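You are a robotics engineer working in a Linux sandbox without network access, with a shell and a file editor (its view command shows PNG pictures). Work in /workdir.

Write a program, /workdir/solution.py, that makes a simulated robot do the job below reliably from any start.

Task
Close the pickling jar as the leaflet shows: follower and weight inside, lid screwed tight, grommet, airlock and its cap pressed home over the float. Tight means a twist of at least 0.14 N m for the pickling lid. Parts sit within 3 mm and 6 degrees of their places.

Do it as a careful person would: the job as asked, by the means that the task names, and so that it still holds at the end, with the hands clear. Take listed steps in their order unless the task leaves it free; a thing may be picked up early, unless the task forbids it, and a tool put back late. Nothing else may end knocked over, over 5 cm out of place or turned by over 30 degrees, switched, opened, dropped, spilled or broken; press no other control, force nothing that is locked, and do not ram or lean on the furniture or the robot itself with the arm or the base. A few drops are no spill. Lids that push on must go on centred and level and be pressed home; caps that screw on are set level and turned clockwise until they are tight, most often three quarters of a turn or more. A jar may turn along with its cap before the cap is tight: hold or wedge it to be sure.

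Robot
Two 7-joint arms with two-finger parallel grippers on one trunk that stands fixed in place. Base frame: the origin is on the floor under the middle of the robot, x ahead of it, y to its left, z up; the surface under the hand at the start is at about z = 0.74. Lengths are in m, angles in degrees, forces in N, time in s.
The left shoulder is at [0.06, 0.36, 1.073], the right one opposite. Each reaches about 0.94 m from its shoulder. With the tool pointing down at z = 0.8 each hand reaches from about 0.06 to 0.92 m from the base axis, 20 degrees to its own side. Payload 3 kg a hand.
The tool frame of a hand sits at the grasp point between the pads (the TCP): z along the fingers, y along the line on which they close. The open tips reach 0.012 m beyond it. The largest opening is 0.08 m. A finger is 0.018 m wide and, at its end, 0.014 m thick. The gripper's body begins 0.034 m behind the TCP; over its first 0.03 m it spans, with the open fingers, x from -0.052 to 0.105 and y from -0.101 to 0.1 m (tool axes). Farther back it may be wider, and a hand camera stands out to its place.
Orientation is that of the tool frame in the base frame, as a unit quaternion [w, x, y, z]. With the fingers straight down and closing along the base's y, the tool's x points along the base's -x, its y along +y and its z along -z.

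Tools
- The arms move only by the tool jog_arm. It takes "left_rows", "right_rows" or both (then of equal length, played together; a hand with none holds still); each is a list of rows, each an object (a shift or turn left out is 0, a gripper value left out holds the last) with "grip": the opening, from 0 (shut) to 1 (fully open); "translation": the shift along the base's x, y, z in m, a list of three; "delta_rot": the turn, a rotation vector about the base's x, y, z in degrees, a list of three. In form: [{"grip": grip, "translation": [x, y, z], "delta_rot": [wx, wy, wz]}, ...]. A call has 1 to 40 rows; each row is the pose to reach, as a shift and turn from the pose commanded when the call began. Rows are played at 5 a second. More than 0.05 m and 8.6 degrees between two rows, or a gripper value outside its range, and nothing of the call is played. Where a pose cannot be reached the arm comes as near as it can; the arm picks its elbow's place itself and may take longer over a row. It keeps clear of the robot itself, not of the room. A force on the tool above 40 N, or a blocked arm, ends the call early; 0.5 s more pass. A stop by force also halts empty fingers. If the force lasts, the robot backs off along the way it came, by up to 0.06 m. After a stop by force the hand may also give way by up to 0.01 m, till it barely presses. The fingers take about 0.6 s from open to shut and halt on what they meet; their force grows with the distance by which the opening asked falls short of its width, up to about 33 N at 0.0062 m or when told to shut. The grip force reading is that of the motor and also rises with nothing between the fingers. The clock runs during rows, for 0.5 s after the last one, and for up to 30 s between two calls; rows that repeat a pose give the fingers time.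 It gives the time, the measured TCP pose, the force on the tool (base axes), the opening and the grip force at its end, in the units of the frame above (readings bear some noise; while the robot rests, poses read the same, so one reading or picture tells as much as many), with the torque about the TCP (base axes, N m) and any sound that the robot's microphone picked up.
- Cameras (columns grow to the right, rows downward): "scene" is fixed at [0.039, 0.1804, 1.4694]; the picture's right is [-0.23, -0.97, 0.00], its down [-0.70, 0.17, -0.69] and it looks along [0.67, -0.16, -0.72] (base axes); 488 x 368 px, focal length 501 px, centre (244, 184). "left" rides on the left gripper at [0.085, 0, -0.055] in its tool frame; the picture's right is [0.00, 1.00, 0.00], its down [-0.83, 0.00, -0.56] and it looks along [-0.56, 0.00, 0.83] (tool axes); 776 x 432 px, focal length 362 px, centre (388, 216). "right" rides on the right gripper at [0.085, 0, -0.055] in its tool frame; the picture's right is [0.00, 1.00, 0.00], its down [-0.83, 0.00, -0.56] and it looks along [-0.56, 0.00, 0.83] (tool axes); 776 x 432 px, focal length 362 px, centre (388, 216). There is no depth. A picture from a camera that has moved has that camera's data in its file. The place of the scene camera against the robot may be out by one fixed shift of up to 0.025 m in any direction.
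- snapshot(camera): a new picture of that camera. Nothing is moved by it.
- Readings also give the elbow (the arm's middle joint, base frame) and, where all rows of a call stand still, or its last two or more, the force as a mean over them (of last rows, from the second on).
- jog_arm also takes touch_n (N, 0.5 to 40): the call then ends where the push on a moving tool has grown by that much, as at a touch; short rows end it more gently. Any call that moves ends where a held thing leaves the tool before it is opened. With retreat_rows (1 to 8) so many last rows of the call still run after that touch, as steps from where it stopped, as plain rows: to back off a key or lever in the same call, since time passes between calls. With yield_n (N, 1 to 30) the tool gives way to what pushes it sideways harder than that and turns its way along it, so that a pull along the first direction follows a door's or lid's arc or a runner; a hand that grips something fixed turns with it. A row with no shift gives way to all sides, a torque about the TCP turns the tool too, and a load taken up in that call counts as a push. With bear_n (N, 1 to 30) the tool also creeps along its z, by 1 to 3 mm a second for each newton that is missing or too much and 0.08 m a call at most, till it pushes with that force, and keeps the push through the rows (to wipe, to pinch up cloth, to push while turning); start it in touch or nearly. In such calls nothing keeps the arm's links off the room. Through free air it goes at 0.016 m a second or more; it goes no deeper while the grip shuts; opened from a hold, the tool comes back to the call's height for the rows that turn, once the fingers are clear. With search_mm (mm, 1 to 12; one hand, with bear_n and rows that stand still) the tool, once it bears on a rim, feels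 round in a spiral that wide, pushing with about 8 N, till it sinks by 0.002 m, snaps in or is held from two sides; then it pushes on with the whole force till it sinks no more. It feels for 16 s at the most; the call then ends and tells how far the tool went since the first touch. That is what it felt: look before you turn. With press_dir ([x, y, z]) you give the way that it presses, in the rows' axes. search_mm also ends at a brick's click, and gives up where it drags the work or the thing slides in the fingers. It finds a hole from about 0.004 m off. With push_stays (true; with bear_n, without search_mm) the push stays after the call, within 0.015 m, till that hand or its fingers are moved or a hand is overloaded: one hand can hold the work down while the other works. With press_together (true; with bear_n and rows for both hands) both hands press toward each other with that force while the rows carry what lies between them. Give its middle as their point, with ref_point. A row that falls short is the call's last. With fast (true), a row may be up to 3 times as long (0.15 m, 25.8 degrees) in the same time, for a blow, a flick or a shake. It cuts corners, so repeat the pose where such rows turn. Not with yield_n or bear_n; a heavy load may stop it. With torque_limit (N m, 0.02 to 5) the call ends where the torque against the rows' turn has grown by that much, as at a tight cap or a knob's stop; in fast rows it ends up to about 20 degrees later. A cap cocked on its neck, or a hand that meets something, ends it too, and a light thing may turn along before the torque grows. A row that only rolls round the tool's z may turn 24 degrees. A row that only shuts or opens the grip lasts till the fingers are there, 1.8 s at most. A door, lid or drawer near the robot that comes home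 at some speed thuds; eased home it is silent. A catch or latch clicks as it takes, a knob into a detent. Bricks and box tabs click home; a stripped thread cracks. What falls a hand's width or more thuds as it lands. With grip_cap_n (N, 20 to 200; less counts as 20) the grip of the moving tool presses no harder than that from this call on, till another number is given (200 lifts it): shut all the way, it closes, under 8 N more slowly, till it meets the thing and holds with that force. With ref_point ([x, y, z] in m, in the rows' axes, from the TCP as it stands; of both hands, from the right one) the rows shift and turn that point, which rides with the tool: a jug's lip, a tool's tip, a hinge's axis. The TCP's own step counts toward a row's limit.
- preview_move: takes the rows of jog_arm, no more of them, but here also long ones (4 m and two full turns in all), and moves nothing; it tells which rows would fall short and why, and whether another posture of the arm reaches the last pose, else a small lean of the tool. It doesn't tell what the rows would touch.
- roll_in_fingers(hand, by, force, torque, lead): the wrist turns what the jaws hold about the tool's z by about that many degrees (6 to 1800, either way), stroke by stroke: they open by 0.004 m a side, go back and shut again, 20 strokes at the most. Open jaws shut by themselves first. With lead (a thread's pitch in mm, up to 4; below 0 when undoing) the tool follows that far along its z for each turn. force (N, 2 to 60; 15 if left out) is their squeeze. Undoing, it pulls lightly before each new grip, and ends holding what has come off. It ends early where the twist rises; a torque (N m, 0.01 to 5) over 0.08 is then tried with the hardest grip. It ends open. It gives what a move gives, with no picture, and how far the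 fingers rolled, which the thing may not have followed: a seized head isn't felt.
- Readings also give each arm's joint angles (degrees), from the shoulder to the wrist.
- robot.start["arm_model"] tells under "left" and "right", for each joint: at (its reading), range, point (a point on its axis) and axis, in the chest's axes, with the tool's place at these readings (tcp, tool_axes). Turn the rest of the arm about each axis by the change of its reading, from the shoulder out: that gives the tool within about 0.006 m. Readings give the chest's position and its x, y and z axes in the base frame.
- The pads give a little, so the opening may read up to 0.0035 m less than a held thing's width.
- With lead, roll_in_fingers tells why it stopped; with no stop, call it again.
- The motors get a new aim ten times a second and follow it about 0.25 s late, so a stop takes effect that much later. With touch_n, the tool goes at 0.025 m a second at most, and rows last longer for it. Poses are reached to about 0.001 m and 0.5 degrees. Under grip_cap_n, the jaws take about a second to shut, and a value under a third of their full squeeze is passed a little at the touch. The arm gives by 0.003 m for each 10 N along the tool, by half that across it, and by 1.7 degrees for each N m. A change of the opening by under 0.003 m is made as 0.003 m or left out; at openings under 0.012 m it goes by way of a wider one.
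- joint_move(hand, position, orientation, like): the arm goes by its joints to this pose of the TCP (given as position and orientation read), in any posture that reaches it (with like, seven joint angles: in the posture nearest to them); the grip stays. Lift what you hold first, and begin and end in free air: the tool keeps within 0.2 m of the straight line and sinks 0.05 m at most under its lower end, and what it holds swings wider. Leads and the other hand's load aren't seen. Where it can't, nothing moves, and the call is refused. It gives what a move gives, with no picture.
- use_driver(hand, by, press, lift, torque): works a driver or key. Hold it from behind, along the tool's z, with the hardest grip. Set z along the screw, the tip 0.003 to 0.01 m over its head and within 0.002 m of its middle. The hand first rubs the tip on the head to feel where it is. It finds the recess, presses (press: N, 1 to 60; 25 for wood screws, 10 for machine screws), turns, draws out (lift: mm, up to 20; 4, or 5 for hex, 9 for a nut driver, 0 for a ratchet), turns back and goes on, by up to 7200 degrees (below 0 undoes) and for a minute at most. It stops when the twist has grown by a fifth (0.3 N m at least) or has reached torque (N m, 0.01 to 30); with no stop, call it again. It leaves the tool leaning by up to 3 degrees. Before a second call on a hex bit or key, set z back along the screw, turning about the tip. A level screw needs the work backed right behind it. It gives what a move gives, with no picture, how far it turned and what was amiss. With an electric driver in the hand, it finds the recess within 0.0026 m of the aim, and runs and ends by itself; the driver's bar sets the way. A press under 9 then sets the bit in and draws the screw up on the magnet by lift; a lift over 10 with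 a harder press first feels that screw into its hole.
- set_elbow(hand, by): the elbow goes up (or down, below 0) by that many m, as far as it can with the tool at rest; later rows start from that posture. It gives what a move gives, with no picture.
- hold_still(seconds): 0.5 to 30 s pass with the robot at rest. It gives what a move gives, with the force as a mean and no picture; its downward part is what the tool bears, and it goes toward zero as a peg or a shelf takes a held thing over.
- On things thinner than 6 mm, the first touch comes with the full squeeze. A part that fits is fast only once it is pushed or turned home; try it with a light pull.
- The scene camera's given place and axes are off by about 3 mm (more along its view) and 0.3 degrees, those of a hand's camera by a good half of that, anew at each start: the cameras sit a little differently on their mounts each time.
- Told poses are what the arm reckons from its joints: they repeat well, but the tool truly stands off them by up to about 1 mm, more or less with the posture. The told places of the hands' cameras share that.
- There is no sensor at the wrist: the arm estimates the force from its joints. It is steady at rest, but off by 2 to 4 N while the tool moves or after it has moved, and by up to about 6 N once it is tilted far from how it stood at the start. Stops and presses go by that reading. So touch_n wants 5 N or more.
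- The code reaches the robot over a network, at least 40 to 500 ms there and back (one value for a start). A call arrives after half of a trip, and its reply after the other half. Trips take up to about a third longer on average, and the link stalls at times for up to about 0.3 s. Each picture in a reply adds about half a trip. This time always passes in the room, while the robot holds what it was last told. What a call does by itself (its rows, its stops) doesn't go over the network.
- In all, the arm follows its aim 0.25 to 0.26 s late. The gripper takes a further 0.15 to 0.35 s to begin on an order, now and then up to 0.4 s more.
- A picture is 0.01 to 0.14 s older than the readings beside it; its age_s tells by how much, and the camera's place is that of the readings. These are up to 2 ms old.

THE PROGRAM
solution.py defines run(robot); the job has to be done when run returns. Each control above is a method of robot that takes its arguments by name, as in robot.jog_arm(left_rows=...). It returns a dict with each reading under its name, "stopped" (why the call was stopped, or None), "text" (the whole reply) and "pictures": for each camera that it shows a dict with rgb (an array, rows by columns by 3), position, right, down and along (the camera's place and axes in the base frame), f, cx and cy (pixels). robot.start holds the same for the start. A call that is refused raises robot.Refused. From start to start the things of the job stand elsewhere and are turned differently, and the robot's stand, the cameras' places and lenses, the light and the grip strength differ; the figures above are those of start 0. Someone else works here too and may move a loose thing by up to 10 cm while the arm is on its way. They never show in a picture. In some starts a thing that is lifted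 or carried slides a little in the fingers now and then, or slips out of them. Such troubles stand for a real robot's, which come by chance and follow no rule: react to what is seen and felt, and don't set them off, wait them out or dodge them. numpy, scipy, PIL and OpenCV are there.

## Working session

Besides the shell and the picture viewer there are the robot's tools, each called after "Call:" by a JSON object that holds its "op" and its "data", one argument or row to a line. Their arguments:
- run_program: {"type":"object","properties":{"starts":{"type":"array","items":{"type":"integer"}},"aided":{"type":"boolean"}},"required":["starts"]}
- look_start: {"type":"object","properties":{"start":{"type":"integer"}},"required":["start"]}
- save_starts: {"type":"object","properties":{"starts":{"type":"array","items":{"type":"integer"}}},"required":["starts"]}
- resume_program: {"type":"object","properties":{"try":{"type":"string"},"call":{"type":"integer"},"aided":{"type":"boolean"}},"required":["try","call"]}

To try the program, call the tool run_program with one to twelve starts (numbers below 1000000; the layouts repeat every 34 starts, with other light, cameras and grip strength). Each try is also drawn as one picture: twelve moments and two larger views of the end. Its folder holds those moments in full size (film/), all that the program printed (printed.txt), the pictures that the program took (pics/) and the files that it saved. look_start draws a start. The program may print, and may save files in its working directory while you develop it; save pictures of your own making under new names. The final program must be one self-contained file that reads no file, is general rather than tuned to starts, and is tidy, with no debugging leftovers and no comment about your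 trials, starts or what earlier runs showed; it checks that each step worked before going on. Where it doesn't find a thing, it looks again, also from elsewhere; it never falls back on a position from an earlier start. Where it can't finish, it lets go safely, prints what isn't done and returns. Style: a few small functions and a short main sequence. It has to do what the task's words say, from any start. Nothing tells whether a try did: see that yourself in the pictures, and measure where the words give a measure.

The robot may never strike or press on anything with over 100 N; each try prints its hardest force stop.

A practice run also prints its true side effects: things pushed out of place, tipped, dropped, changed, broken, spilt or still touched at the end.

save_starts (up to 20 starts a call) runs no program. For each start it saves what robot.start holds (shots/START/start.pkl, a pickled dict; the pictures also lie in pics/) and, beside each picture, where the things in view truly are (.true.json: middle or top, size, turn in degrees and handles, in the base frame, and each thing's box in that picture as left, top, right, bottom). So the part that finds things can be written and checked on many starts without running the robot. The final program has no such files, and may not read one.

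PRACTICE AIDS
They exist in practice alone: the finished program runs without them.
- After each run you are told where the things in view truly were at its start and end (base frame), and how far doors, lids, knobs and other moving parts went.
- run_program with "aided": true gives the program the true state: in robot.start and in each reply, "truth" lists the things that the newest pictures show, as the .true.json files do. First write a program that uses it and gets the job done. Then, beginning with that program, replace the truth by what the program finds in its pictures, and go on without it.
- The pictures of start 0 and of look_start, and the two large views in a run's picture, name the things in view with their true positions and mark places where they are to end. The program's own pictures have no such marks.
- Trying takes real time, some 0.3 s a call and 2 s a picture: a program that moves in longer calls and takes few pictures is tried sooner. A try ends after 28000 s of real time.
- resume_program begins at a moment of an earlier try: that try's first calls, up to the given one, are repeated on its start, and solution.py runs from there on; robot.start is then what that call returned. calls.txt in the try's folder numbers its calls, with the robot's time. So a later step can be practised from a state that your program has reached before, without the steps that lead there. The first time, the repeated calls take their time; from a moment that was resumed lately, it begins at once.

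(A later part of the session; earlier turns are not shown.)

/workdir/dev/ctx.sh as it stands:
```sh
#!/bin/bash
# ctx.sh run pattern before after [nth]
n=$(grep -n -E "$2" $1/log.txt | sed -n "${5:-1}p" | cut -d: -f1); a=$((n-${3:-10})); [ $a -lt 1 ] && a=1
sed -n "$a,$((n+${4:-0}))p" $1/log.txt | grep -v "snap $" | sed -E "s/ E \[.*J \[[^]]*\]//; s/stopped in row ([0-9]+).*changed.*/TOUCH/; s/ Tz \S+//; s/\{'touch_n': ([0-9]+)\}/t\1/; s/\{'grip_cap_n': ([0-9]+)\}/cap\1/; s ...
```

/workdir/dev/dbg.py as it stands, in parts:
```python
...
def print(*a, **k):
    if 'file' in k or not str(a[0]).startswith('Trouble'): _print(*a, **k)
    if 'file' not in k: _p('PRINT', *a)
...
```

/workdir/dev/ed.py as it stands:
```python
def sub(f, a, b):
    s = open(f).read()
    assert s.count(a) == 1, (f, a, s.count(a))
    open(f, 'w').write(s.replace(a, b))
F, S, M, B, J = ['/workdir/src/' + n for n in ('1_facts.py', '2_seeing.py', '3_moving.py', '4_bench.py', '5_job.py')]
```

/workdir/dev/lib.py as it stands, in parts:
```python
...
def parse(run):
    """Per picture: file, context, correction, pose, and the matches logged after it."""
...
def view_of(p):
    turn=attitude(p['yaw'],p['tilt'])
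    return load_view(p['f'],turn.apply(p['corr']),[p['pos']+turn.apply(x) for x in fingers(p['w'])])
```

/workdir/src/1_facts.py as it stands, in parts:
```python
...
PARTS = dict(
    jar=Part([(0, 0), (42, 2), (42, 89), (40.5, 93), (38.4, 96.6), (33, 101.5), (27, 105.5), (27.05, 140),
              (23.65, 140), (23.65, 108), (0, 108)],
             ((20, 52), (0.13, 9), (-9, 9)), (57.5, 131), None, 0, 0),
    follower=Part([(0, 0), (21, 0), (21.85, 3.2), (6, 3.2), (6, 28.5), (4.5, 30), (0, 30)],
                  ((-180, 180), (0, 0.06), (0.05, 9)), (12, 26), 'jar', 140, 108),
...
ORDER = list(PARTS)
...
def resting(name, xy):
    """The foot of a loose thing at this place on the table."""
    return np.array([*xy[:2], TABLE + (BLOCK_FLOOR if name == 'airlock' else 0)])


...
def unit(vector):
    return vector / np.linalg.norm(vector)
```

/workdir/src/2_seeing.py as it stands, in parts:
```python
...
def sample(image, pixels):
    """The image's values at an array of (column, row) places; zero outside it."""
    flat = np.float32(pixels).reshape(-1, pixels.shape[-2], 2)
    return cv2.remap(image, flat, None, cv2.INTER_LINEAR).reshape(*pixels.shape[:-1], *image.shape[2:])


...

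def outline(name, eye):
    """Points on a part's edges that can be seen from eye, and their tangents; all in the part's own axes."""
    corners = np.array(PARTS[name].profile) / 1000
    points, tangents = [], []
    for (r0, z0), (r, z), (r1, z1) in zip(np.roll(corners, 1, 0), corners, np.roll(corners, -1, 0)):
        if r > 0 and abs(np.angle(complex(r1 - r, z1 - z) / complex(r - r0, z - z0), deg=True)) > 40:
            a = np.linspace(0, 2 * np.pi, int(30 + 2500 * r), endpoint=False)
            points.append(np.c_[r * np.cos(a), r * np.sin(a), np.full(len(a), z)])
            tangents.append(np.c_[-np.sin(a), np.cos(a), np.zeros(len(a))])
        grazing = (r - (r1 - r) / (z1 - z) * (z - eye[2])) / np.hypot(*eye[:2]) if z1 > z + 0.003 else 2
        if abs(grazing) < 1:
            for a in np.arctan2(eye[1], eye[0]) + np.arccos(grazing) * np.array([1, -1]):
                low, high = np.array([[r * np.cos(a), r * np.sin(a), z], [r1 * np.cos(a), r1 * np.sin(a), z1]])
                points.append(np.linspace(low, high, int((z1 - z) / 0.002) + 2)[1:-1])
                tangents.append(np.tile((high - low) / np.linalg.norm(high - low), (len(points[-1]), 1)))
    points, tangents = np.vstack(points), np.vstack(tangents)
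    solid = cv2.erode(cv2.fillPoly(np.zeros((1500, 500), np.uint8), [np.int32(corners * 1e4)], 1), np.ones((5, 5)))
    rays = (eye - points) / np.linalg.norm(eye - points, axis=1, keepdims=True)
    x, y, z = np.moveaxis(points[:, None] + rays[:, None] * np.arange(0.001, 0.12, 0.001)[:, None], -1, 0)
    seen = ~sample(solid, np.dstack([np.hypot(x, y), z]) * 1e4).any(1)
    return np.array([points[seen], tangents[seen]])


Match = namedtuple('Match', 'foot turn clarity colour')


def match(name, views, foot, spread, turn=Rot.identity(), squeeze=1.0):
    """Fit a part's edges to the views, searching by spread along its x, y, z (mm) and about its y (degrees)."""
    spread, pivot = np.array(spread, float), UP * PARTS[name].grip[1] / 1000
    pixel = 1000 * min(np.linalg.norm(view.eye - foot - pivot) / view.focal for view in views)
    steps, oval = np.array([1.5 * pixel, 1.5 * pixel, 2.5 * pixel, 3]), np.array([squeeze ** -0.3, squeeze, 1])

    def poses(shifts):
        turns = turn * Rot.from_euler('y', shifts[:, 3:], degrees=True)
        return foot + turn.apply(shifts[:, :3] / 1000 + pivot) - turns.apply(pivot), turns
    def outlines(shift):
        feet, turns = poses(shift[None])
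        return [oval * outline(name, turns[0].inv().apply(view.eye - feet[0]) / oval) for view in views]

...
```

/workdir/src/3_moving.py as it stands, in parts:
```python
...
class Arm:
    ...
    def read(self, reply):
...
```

Call:
{"op": "run_program", "data": {
  "starts": [0,8,13,20,29,33,5,22],
  "aided": true
}}

```text
start 0: the program ran to its end; ended at 1444 s after 814 calls; force stops 0; side effects: none; picture: runs/038_start0/film.png
truly, at the start (base frame, m): pickling jar middle [0.406, 0.051, 0.81], turned 76.0 degrees; pickle follower middle [0.862, -0.045, 0.755], turned 150.0 degrees; pickling weight middle [0.674, -0.09, 0.749], turned 67.0 degrees; airlock float middle [0.612, -0.1, 0.755], turned 87.0 degrees; pickling lid middle [0.571, -0.025, 0.751], turned 78.0 degrees; rubber grommet middle [0.714, -0.03, 0.749], turned 114.0 degrees; airlock middle [0.456, -0.107, 0.777], turned 148.0 degrees; airlock cap middle [0.583, 0.069, 0.746], turned -121.0 degrees; pickling jar leaflet middle [0.636, -0.288, 0.873], turned -179.0 degrees; drying block middle [0.456, -0.107, 0.75], turned 148.0 degrees
truly, at the end (base frame, m): pickling jar middle [0.41, 0.045, 0.81], turned 49.0 degrees; pickle follower middle [0.41, 0.046, 0.863], turned -116.0 degrees; airlock float middle [0.41, 0.046, 0.929], turned 3.0 degrees; pickling lid middle [0.41, 0.045, 0.878], turned 130.0 degrees; rubber grommet middle [0.41, 0.045, 0.89], turned 15.0 degrees; airlock middle [0.41, 0.045, 0.916], turned 57.0 degrees; airlock cap middle [0.41, 0.045, 0.948], turned 124.0 degrees
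Not done: cap

start 8: the program ran to its end; ended at 865 s after 482 calls; force stops 0; side effects: none; picture: runs/038_start8/film.png
truly, at the start (base frame, m): pickling jar middle [0.826, -0.104, 0.81], turned -105.0 degrees; pickle follower middle [0.857, 0.088, 0.755], turned 171.0 degrees; pickling weight middle [0.504, 0.096, 0.749], turned 47.0 degrees; airlock float middle [0.638, 0.066, 0.755], turned 128.0 degrees; pickling lid middle [0.708, 0.017, 0.751], turned 109.0 degrees; rubber grommet middle [0.496, -0.147, 0.749], turned 24.0 degrees; airlock middle [0.581, -0.136, 0.777], turned -165.0 degrees; airlock cap middle [0.447, -0.054, 0.746], turned -24.0 degrees; pickling jar leaflet middle [0.678, -0.318, 0.873], turned -171.0 degrees; drying block middle [0.581, -0.136, 0.75], turned -165.0 degrees
truly, at the end (base frame, m): pickling jar middle [0.788, -0.086, 0.81], turned -126.0 degrees; pickle follower middle [0.789, -0.085, 0.863], turned -173.0 degrees; airlock float middle [0.788, -0.087, 0.929], turned -157.0 degrees; pickling lid middle [0.788, -0.086, 0.878], turned 43.0 degrees; rubber grommet middle [0.788, -0.086, 0.89], turned 97.0 degrees; airlock middle [0.788, -0.086, 0.916], turned -78.0 degrees; airlock cap middle [0.788, -0.086, 0.946], turned 68.0 degrees
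The jar is closed.

start 13: the program ran to its end; ended at 957 s after 489 calls; force stops 0; side effects: none; picture: runs/038_start13/film.png
truly, at the start (base frame, m): pickling jar middle [0.691, -0.145, 0.81], turned -97.0 degrees; pickle follower middle [0.868, -0.045, 0.755], turned 84.0 degrees; pickling weight middle [0.791, -0.147, 0.749], turned 123.0 degrees; airlock float middle [0.767, -0.246, 0.755], turned -153.0 degrees; pickling lid middle [0.536, -0.059, 0.751], turned 26.0 degrees; rubber grommet middle [0.718, -0.03, 0.749], turned -92.0 degrees; airlock middle [0.551, -0.174, 0.777], turned 158.0 degrees; airlock cap middle [0.498, 0.044, 0.746], turned -30.0 degrees; pickling jar leaflet middle [0.747, -0.421, 0.873], turned -167.0 degrees; drying block middle [0.551, -0.174, 0.75], turned 158.0 degrees
truly, at the end (base frame, m): pickling jar middle [0.682, -0.179, 0.81], turned 160.0 degrees; pickle follower middle [0.682, -0.179, 0.863], turned 86.0 degrees; pickling weight middle [0.681, -0.179, 0.861], turned 147.0 degrees; airlock float middle [0.631, -0.322, 0.755], turned -137.0 degrees; pickling lid middle [0.682, -0.179, 0.878], turned 153.0 degrees; rubber grommet middle [0.678, -0.156, 0.892], turned -7.0 degrees; airlock middle [0.551, -0.174, 0.777], turned 158.0 degrees; airlock cap middle [0.498, 0.044, 0.746], turned -30.0 degrees
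Not done: grommet, airlock, float, cap

start 20: the program ran to its end; ended at 1231 s after 718 calls; force stops 0; side effects: none; picture: runs/038_start20/film.png
truly, at the start (base frame, m): pickling jar middle [0.628, 0.055, 0.81], turned 70.0 degrees; pickle follower middle [0.532, 0.19, 0.755], turned -88.0 degrees; pickling weight middle [0.865, 0.048, 0.749], turned -87.0 degrees; airlock float middle [0.544, -0.033, 0.755], turned -136.0 degrees; pickling lid middle [0.765, 0.025, 0.751], turned -145.0 degrees; rubber grommet middle [0.461, 0.204, 0.749], turned -21.0 degrees; airlock middle [0.489, 0.065, 0.777], turned 151.0 degrees; airlock cap middle [0.4, 0.044, 0.746], turned -128.0 degrees; pickling jar leaflet middle [0.603, -0.27, 0.873], turned 178.0 degrees; drying block middle [0.489, 0.065, 0.75], turned 151.0 degrees
truly, at the end (base frame, m): pickling jar middle [0.594, 0.051, 0.81], turned 42.0 degrees; pickle follower middle [0.594, 0.053, 0.863], turned -179.0 degrees; pickling weight middle [0.594, 0.053, 0.861], turned -60.0 degrees; airlock float middle [0.595, 0.052, 0.929], turned 79.0 degrees; pickling lid middle [0.594, 0.051, 0.878], turned -87.0 degrees; rubber grommet middle [0.594, 0.051, 0.89], turned -109.0 degrees; airlock middle [0.594, 0.051, 0.916], turned 76.0 degrees; airlock cap middle [0.595, 0.051, 0.948], turned 117.0 degrees
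Not done: cap

start 29: the program ran to its end; ended at 1573 s after 839 calls; force stops 0; side effects: none; picture: runs/038_start29/film.png
truly, at the start (base frame, m): pickling jar middle [0.697, -0.116, 0.81], turned 16.0 degrees; pickle follower middle [0.846, -0.026, 0.755], turned 112.0 degrees; pickling weight middle [0.633, -0.006, 0.749], turned -172.0 degrees; airlock float middle [0.691, -0.235, 0.755], turned -178.0 degrees; pickling lid middle [0.744, 0.039, 0.751], turned 34.0 degrees; rubber grommet middle [0.791, -0.164, 0.749], turned -97.0 degrees; airlock middle [0.52, -0.04, 0.777], turned 169.0 degrees; airlock cap middle [0.59, 0.081, 0.746], turned 60.0 degrees; pickling jar leaflet middle [0.644, -0.38, 0.873], turned -175.0 degrees; drying block middle [0.52, -0.04, 0.75], turned 169.0 degrees
truly, at the end (base frame, m): pickling jar middle [0.708, -0.105, 0.81], turned -16.0 degrees; pickle follower middle [0.709, -0.104, 0.863], turned 166.0 degrees; pickling lid middle [0.708, -0.105, 0.878], turned -125.0 degrees; rubber grommet middle [0.708, -0.105, 0.89], turned -163.0 degrees; airlock middle [0.708, -0.105, 0.916], turned -114.0 degrees; airlock cap middle [0.708, -0.105, 0.946], turned 132.0 degrees
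Not done: cap

start 33: the program ran to its end; ended at 1251 s after 600 calls; force stops 0; side effects: none; picture: runs/038_start33/film.png
truly, at the start (base frame, m): pickling jar middle [0.674, -0.008, 0.81], turned 49.0 degrees; pickle follower middle [0.613, 0.132, 0.755], turned -29.0 degrees; pickling weight middle [0.809, -0.036, 0.749], turned 35.0 degrees; airlock float middle [0.471, 0.138, 0.755], turned -55.0 degrees; pickling lid middle [0.52, 0.072, 0.751], turned -170.0 degrees; rubber grommet middle [0.756, -0.113, 0.749], turned -58.0 degrees; airlock middle [0.43, -0.081, 0.777], turned -151.0 degrees; airlock cap middle [0.342, -0.086, 0.746], turned 13.0 degrees; pickling jar leaflet middle [0.607, -0.258, 0.873], turned -179.0 degrees; drying block middle [0.43, -0.081, 0.75], turned -151.0 degrees
truly, at the end (base frame, m): pickling jar middle [0.688, -0.016, 0.81], turned 17.0 degrees; pickle follower middle [0.688, -0.015, 0.863], turned -12.0 degrees; airlock float middle [0.687, -0.016, 0.929], turned 14.0 degrees; pickling lid middle [0.688, -0.016, 0.878], turned -105.0 degrees; rubber grommet middle [0.688, -0.016, 0.89], turned -60.0 degrees; airlock middle [0.688, -0.016, 0.916], turned -70.0 degrees; airlock cap middle [0.688, -0.016, 0.948], turned 106.0 degrees
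Not done: cap

start 5: the program ran to its end; ended at 971 s after 571 calls; force stops 0; side effects: none; picture: runs/038_start5/film.png
truly, at the start (base frame, m): pickling jar middle [0.555, -0.202, 0.81], turned -120.0 degrees; pickle follower middle [0.482, -0.065, 0.755], turned -101.0 degrees; pickling weight middle [0.725, -0.183, 0.749], turned -85.0 degrees; airlock float middle [0.542, -0.023, 0.755], turned -121.0 degrees; pickling lid middle [0.379, 0.049, 0.751], turned 121.0 degrees; rubber grommet middle [0.61, -0.095, 0.749], turned -141.0 degrees; airlock middle [0.432, -0.183, 0.777], turned 156.0 degrees; airlock cap middle [0.299, -0.122, 0.746], turned 63.0 degrees; pickling jar leaflet middle [0.513, -0.435, 0.873], turned -178.0 degrees; drying block middle [0.432, -0.183, 0.75], turned 156.0 degrees
truly, at the end (base frame, m): pickling jar middle [0.58, -0.18, 0.81], turned 55.0 degrees; pickle follower middle [0.58, -0.179, 0.863], turned -11.0 degrees; airlock float middle [0.542, -0.023, 0.755], turned -121.0 degrees; pickling lid middle [0.58, -0.18, 0.878], turned 172.0 degrees; rubber grommet middle [0.58, -0.18, 0.89], turned 164.0 degrees; airlock middle [0.58, -0.18, 0.917], turned 66.0 degrees; airlock cap middle [0.299, -0.122, 0.746], turned 63.0 degrees
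Not done: airlock, float, cap

start 22: the program ran to its end; ended at 1337 s after 724 calls; force stops 0; side effects: none; picture: runs/038_start22/film.png
truly, at the start (base frame, m): pickling jar middle [0.723, 0.019, 0.81], turned 42.0 degrees; pickle follower middle [0.832, 0.237, 0.755], turned 69.0 degrees; pickling weight middle [0.583, 0.19, 0.749], turned -170.0 degrees; airlock float middle [0.672, 0.118, 0.755], turned 42.0 degrees; pickling lid middle [0.846, 0.145, 0.751], turned -71.0 degrees; rubber grommet middle [0.702, 0.198, 0.749], turned -153.0 degrees; airlock middle [0.599, 0.081, 0.777], turned 177.0 degrees; airlock cap middle [0.51, 0.065, 0.746], turned 52.0 degrees; pickling jar leaflet middle [0.681, -0.213, 0.873], turned -162.0 degrees; drying block middle [0.599, 0.081, 0.75], turned 177.0 degrees
truly, at the end (base frame, m): pickling jar middle [0.736, 0.018, 0.81], turned 13.0 degrees; pickle follower middle [0.734, 0.017, 0.863], turned -50.0 degrees; pickling weight middle [0.734, 0.017, 0.861], turned 120.0 degrees; airlock float middle [0.736, 0.019, 0.929], turned -53.0 degrees; pickling lid middle [0.736, 0.018, 0.878], turned 68.0 degrees; rubber grommet middle [0.736, 0.018, 0.89], turned 104.0 degrees; airlock middle [0.736, 0.018, 0.916], turned 85.0 degrees; airlock cap middle [0.735, 0.018, 0.948], turned -84.0 degrees
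Not done: cap
```

```bash
cd /workdir; for r in runs/038_*; do echo "$r: $(grep -h '^!!' $r/log.txt | cut -c12-70 | uniq -c | tr -s ' ' | tr '\n' ';')"; echo "   heard: $(grep -oE '^#[0-9]+|heard: [a-z, ]+' $r/log.txt | grep -B1 heard | grep -v '^--' | tr '\n' ' ' | sed 's/heard: //g')"; done
```

```text
runs/038_start0:  1 line_up the lid slipped out of the fingers; 4 find_on_jar the jar is not where it was; 4 line_up the jar is not where it was; 2 find_on_jar the jar is not where it was;
   heard: #167 thud stopped in row  #334 snap #477 snap 
runs/038_start13:  1 line_up the grommet slipped out of the fingers; 5 find_on_jar the grommet is not to be seen;
   heard: #315 thud stopped in row  
runs/038_start20:  1 find_on_jar the jar is not where it was; 2 line_up the jar is not where it was; 7 find_on_jar the jar is not where it was;
   heard: #305 snap #386 snap 
runs/038_start22:  1 take the lid is not where it was; 1 find_on_jar the jar is not where it was; 2 line_up the jar is not where it was; 1 find_on_jar the jar is not where it was; 1 line_up the jar is not where it was; 5 find_on_jar the jar is not where it was;
   heard: #305 snap #387 snap 
runs/038_start29:  1 take the weight is not where it was; 11 find_on_jar the jar is not where it was;
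   heard: #347 snap #430 snap #768 snap 
runs/038_start33:  6 find_on_jar the jar is not where it was;
   heard: #334 snap #385 snap 
runs/038_start5:  7 find_on_jar the jar is not where it was;
   heard: #377 snap 
runs/038_start8:  1 take the follower is not where it was;
   heard: #339 snap #391 snap #470 snap 
```

```bash
cd /workdir; dev/ctx.sh runs/038_start20 ">> line_up cap" 0 75 | sed -E 's/yaw \S+ tilt/tilt/' | cut -c1-150
```

```text
>> line_up cap
#550 987.6 l [0.3987, 0.0443, 1.0299] tilt 0.1,-0.0 F [-0.5, 0.2, 0.5] w 0.0401 g 16.9 
#551 991.4 l [0.5824, 0.0297, 1.0308] tilt -0.4,-0.1 F [-0.8, 0.7, 1.6] w 0.0403 g 16.2 
#552 993.3 l [0.5824, 0.03, 0.9959] tilt -0.1,0.1 F [-0.7, 0.7, 2.0] w 0.0403 g 16.5 t15
 match lid x1 s12 [0.5943 0.0514 0.867 ] d [-0.4 -0.2 0. ] clar 0.42 col 0.58 | err [-0.7 0.4 0. ] tilt 0
 match cap x1 s6 [0.5814 0.0287 0.9812] d [0.8 0.5 0.3] lean -0.4 clar 1.31 col 0.98 | err [-0.6 -0.3 0.4] tilt 0
 match airlock x1 s4 [0.5944 0.0511 0.883 ] d [ 0.1 -0.2 0. ] clar 0.98 col 0.56 | err [-0.6 0.1 0. ] tilt 0
>> feel_in
#555 997.2 l [0.5954, 0.0523, 0.9793] tilt 0.3,-0.1 F [-0.7, 0.0, 1.8] w 0.0403 g 16.1 t7
#556 998.2 l [0.5956, 0.0523, 0.9724] tilt 1.0,-0.1 F [-0.4, 0.0, 3.2] w 0.0403 g 16.2 t7
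#557 998.9 l [0.5946, 0.0525, 0.9693] tilt 0.3,-0.1 F [-0.1, -0.5, 3.0] w 0.0403 g 17.1 t7
#558 999.7 l [0.5957, 0.0526, 0.9676] tilt 0.3,-0.1 F [-0.3, -0.4, 2.9] w 0.0403 g 16.7 t7
#559 1001.3 l [0.5957, 0.0527, 0.9642] tilt 0.2,-0.0 F [-0.2, -0.5, 3.5] w 0.0403 g 16.4 t6 TOUCH
#560 1009.0 l [0.5945, 0.0518, 0.9564] tilt 0.4,0.9 F [0.3, 0.1, 2.2] w 0.0403 g 17.0 {'bear_n': 8, 'search_mm': 3} the left tool went since the first
#561 1010.1 l [0.5946, 0.0518, 0.9563] tilt 0.4,0.9 F [0.2, 0.2, 1.4] w 0.0544 g 0.0 cap200
#562 1011.7 l [0.5946, 0.0517, 0.9906] tilt 0.4,0.2 F [0.1, 0.5, 0.7] w 0.0544 g 0.1 
>> find_on_jar cap
#563 1012.6 l [0.5945, 0.0518, 0.9964] tilt 0.4,-0.2 F [-0.3, 0.3, 0.9] w 0.0544 g 0.0 
#564 1015.7 l [0.6159, 0.0386, 0.9971] tilt 0.1,0.1 F [-0.4, 0.0, 0.4] w 0.0799 g 0.0 
 match lid x1 s12 [0.5942 0.0513 0.867 ] d [-0.1 -0.1 0. ] clar 0.40 col 0.54 | err [0.2 0.3 0. ] tilt 0
 match jar x1 s12 [0.594 0.0506 0.74 ] d [-0.3 -0.8 0. ] clar 0.28 col 0.20 | err [ 0. -0.4 0. ] tilt 0
!! TROUBLE find_on_jar the jar is not where it was
PRINT Trouble with the cap: the jar is not where it was
>> recover
#567 1018.0 l [0.6159, 0.0385, 0.9971] tilt 0.1,0.1 F [-0.3, 0.1, 0.2] w 0.0799 g 0.0 cap200
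#568 1019.6 l [0.6167, 0.0389, 1.0315] tilt 0.1,0.1 F [0.0, -0.5, 0.5] w 0.0799 g 0.0 
#569 1020.5 l [0.6166, 0.0389, 1.0318] tilt 0.1,0.1 F [-0.1, -0.8, 0.3] w 0.0799 g 0.1 cap200
#570 1021.5 l [0.6159, 0.0389, 1.0899] tilt -0.2,-0.3 F [0.4, -1.3, 1.0] w 0.0799 g 0.0 
#571 1023.1 l [0.4, 0.0195, 1.2004] tilt 9.8,-0.1 F [-0.3, 0.3, 2.4] w 0.0799 g 0.1 SWING
#574 1026.7 l [0.4205, 0.0402, 1.1997] tilt 21.9,0.0 F [-1.2, -0.3, 0.5] w 0.0799 g 0.0 SWING
#577 1030.0 l [0.6397, 0.0202, 1.1698] tilt 21.8,0.2 F [-1.6, 0.1, 1.3] w 0.0799 g 0.2 SWING
#580 1033.4 l [0.6195, 0.1502, 1.1703] tilt 14.9,0.0 F [0.5, -1.4, 0.6] w 0.0799 g 0.0 SWING
 leaflet (array([ 0.606, -0.176]), array([0.0348995 , 0.99939083]))
 spot cap x4 [ 0.384 -0.365] 0.19
 match cap x4 s9 [ 0.386 -0.3647 0.74 ] d [2. 0.3 0. ] clar 0.18 col 0.11 | err [-209. -415.7 -201.7] tilt 0
 spot lid x4 [0.591 0.055] 0.43
 match lid x4 s9 [0.5937 0.0504 0.867 ] d [ 2.7 -4.6 0. ] clar 0.50 col 0.48 | err [-0.3 -0.6 0. ] tilt 0
#583 1040.0 l [0.4499, -0.1001, 1.1502] tilt 30.2,0.1 F [-0.2, 0.5, 0.8] w 0.0799 g 0.1 SWING
#586 1043.3 l [0.7001, 0.1505, 1.1196] tilt 14.8,-0.1 F [-0.3, -1.0, 1.4] w 0.0799 g 0.0 SWING
#589 1046.8 l [0.4502, 0.2001, 1.15] tilt 20.1,0.1 F [0.2, -0.1, 1.9] w 0.0799 g 0.1 SWING
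 leaflet (array([ 0.606, -0.176]), array([0.0348995 , 0.99939083]))
 spot cap x7 [ 0.369 -0.407] 0.26
 match cap x7 s9 [ 0.3704 -0.3979 0.74 ] d [1.4 9.1 0. ] clar 0.17 col 0.19 | err [-224.6 -448.9 -201.7] tilt 0
 spot lid x7 [0.591 0.055] 0.46
 match lid x7 s9 [0.5935 0.0505 0.867 ] d [ 2.5 -4.5 0. ] clar 0.54 col 0.51 | err [-0.5 -0.5 0. ] tilt 0
>> find_on_jar cap
#592 1053.7 l [0.6152, 0.0373, 1.0302] tilt 0.0,0.1 F [0.3, 0.1, 2.1] w 0.0799 g 0.1 
#593 1055.6 l [0.615, 0.0383, 0.9958] tilt -0.1,0.1 F [0.4, 0.2, 2.0] w 0.0799 g 0.1 t15
 match lid x1 s12 [0.5941 0.0509 0.867 ] d [0.6 0.5 0. ] clar 0.39 col 0.54 | err [ 0.1 -0.1 0. ] tilt 0
 match jar x1 s12 [0.5976 0.0488 0.74 ] d [ 4.1 -1.7 0. ] clar 0.28 col 0.21 | err [ 3.6 -2.2 0. ] tilt 0
!! TROUBLE find_on_jar the jar is not where it was
PRINT Trouble with the cap: the jar is not where it was
>> recover
#596 1057.9 l [0.6149, 0.0383, 0.996] tilt -0.1,0.1 F [0.3, 0.2, 2.1] w 0.0799 g 0.2 cap200
#597 1059.4 l [0.6145, 0.0383, 1.0313] tilt -0.1,0.1 F [0.4, 1.3, 0.8] w 0.0799 g 0.1 
#598 1060.4 l [0.6146, 0.0382, 1.0313] tilt -0.1,0.1 F [0.2, 1.3, 0.8] w 0.0799 g 0.1 cap200
#599 1061.3 l [0.6148, 0.0384, 1.0899] tilt -0.4,-0.2 F [0.6, 1.3, 0.5] w 0.0799 g 0.2 
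#600 1063.0 l [0.3998, 0.0194, 1.2004] tilt 9.9,-0.0 F [-0.3, -0.1, 1.0] w 0.0799 g 0.0 SWING
#603 1066.6 l [0.4198, 0.0402, 1.2002] tilt 21.8,0.1 F [-0.8, 0.0, 1.4] w 0.0799 g 0.0 SWING
#606 1069.9 l [0.6398, 0.0199, 1.1703] tilt 22.2,0.0 F [-1.2, 0.3, 1.6] w 0.0799 g 0.1 SWING
#609 1073.3 l [0.6195, 0.1505, 1.1704] tilt 15.0,-0.2 F [-0.3, -0.7, 0.7] w 0.0799 g 0.0 SWING
 leaflet (array([ 0.606, -0.176]), array([0.0348995 , 0.99939083]))
```

```bash
cd /workdir; grep -h END runs/038_start13/log.txt | cut -c1-400; PYTHONPATH=dev python3 - <<'P'
from ed import *
s = open(S).read()
a, b = s.index('def outline(name, eye):'), s.index("Match = namedtuple")
s = s[:a] + '''def outline(names, eye):
    """Points on the edges of a part, or of a stack of parts, that can be seen from eye, and their tangents."""
    profiles = [(np.array(PARTS[name].profile) + [0, PARTS[name].seat - PARTS[names[0]].seat]) / 1000 for name in names]
    points, tangents, solid = [], [], np.zeros((2200, 500), np.uint8)
    for corners in profiles:
        cv2.fillPoly(solid, [np.int32(corners * 1e4)], 1)
        for (r0, z0), (r, z), (r1, z1) in zip(np.roll(corners, 1, 0), corners, np.roll(corners, -1, 0)):
            if r > 0 and abs(np.angle(complex(r1 - r, z1 - z) / complex(r - r0, z - z0), deg=True)) > 40:
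                a = np.linspace(0, 2 * np.pi, int(30 + 2500 * r), endpoint=False)
                points.append(np.c_[r * np.cos(a), r * np.sin(a), np.full(len(a), z)])
                tangents.append(np.c_[-np.sin(a), np.cos(a), np.zeros(len(a))])
            grazing = (r - (r1 - r) / (z1 - z) * (z - eye[2])) / np.hypot(*eye[:2]) if z1 > z + 0.003 else 2
            for a in np.arctan2(eye[1], eye[0]) + np.arccos(grazing) * np.array([1, -1]) if abs(grazing) < 1 else ():
                low, high = np.array([[r * np.cos(a), r * np.sin(a), z], [r1 * np.cos(a), r1 * np.sin(a), z1]])
                points.append(np.linspace(low, high, int((z1 - z) / 0.002) + 2)[1:-1])
                tangents.append(np.tile(unit(high - low), (len(points[-1]), 1)))
    points, tangents = np.vstack(points), np.vstack(tangents)
    rays = (eye - points) / np.linalg.norm(eye - points, axis=1, keepdims=True)
    x, y, z = np.moveaxis(points[:, None] + rays[:, None] * np.arange(0.001, 0.2, 0.001)[:, None], -1, 0)
    seen = ~sample(cv2.erode(solid, np.ones((5, 5))), np.dstack([np.hypot(x, y), z]) * 1e4).any(1)
    return np.array([points[seen], tangents[seen]])


''' + s[b:]
open(S, 'w').write(s)
sub(S, "def match(name, views, foot, spread, turn=Rot.identity(), squeeze=1.0):", "def match(name, views, foot, spread, turn=Rot.identity(), squeeze=1.0, bearing=()):")
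sub(S, "outline(name, turns[0]", "outline([name, *bearing], turns[0]")
P
cat > dev/t_stack.py <<'P'
from lib import *
import collections
D = collections.defaultdict(list)
for r in sorted(glob.glob('/workdir/runs/038_*')):
    P = parse(r); n = collections.Counter()
    for i, p in enumerate(P):
        c = p['ctx'].split()
        if c[0] not in ('line_up', 'find_on_jar') or not p['matches'] or p['matches'][0][0] not in ('jar', 'lid'): continue
        n[p['ctx']] += 1
        if n[p['ctx']] > 2: continue
        m = p['matches'][0]; true = resting('jar', m[2]); stack = ORDER[:ORDER.index(c[1])]; v = view_of(p)
        if np.linalg.norm(m[1][:2] - true[:2]) > 0.01: continue
        row = []
        for sub_, off in ((stack, 0), ([x for x in stack if x in ORDER[3:]] or stack, 0), (stack, 0.05)):
            s = match(sub_[0], [v], true + [0.003 + off, -0.002, PARTS[sub_[0]].seat / 1000], (12, 12, 0, 0), bearing=sub_[1:])
            row += [np.linalg.norm(s.foot[:2] - true[:2]) * 1000, s.clarity, s.colour]
        D[p['ctx']].append(row)
for k, a in D.items():
    a = np.array(a)
    print(f'{k:22s} n {len(a):2d} | all: err {np.sqrt((a[:,0]**2).mean()):.1f} max {a[:,0].max():.1f} clar {a[:,1].min():.2f}..{np.median(a[:,1]):.2f} col {a[:,2].min():.2f} | top: err {np.sqrt((a[:,3]**2).mean()):.1f} max {a[:,3].max():.1f} clar {a[:,4].min():.2f}..{np.median(a[:,4]):.2f} col {a[:,5].min():.2f} | off: clar {a[:,7].max():.2f} col {a[:,8].max():.2f}')
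P
cd dev; time python3 t_stack.py
```

```text
END {'jar': ([0.682, -0.179, 0.81], 0), 'follower': ([0.682, -0.179, 0.863], 0), 'weight': ([0.681, -0.179, 0.861], 0), 'float': ([0.631, -0.322, 0.755], 0), 'lid': ([0.682, -0.179, 0.878], 0), 'grommet': ([0.678, -0.156, 0.892], 0), 'airlock': ([0.551, -0.174, 0.777], 0), 'cap': ([0.498, 0.044, 0.746], 0), 'block': ([0.551, -0.174, 0.75], 0)}
line_up follower       n  8 | all: err 0.8 max 1.7 clar 0.75..1.03 col 0.50 | top: err 0.8 max 1.7 clar 0.75..1.03 col 0.50 | off: clar 0.19 col 0.25
find_on_jar follower   n 16 | all: err 0.8 max 1.6 clar 0.78..1.03 col 0.21 | top: err 0.8 max 1.6 clar 0.78..1.03 col 0.21 | off: clar 0.27 col 0.20
line_up weight         n  8 | all: err 0.6 max 0.9 clar 0.67..0.98 col 0.20 | top: err 0.6 max 0.9 clar 0.67..0.98 col 0.20 | off: clar 0.19 col 0.19
find_on_jar weight     n 16 | all: err 0.6 max 0.8 clar 0.53..0.74 col 0.16 | top: err 0.6 max 0.8 clar 0.53..0.74 col 0.16 | off: clar 0.29 col 0.25
line_up lid            n  8 | all: err 0.8 max 1.3 clar 0.68..0.79 col 0.17 | top: err 0.8 max 1.3 clar 0.68..0.79 col 0.17 | off: clar 0.15 col 0.20
find_on_jar lid        n 16 | all: err 4.5 max 14.2 clar 0.21..0.28 col 0.05 | top: err 4.5 max 14.2 clar 0.21..0.28 col 0.05 | off: clar 0.17 col 0.10
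line_up grommet        n  7 | all: err 1.1 max 1.6 clar 0.63..0.69 col 0.06 | top: err 1.0 max 1.5 clar 0.68..0.77 col 0.86 | off: clar 0.14 col 0.13
find_on_jar grommet    n 16 | all: err 0.9 max 1.5 clar 0.55..0.63 col 0.04 | top: err 0.9 max 1.5 clar 0.54..0.65 col 0.63 | off: clar 0.22 col 0.13
line_up airlock        n  7 | all: err 1.0 max 1.5 clar 0.98..1.06 col 0.06 | top: err 1.0 max 1.5 clar 1.16..1.23 col 0.67 | off: clar 0.16 col 0.14
find_on_jar airlock    n 14 | all: err 1.1 max 1.5 clar 0.38..0.43 col 0.06 | top: err 1.0 max 1.5 clar 0.36..0.40 col 0.50 | off: clar 0.23 col 0.11
line_up float          n  8 | all: err 0.8 max 1.2 clar 0.87..0.93 col 0.05 | top: err 0.7 max 1.2 clar 0.99..1.07 col 0.37 | off: clar 0.12 col 0.11
find_on_jar float      n 12 | all: err 0.9 max 1.3 clar 0.76..0.83 col 0.04 | top: err 0.8 max 1.2 clar 0.84..0.91 col 0.37 | off: clar 0.25 col 0.11
line_up cap            n  8 | all: err 0.8 max 1.2 clar 0.96..1.06 col 0.04 | top: err 0.8 max 1.2 clar 1.08..1.16 col 0.35 | off: clar 0.14 col 0.10
find_on_jar cap        n 12 | all: err 0.9 max 1.3 clar 0.36..0.46 col 0.05 | top: err 0.8 max 1.2 clar 0.34..0.40 col 0.34 | off: clar 0.20 col 0.05
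real	1m7.779s
user	1m3.980s
sys	0m4.960s
```

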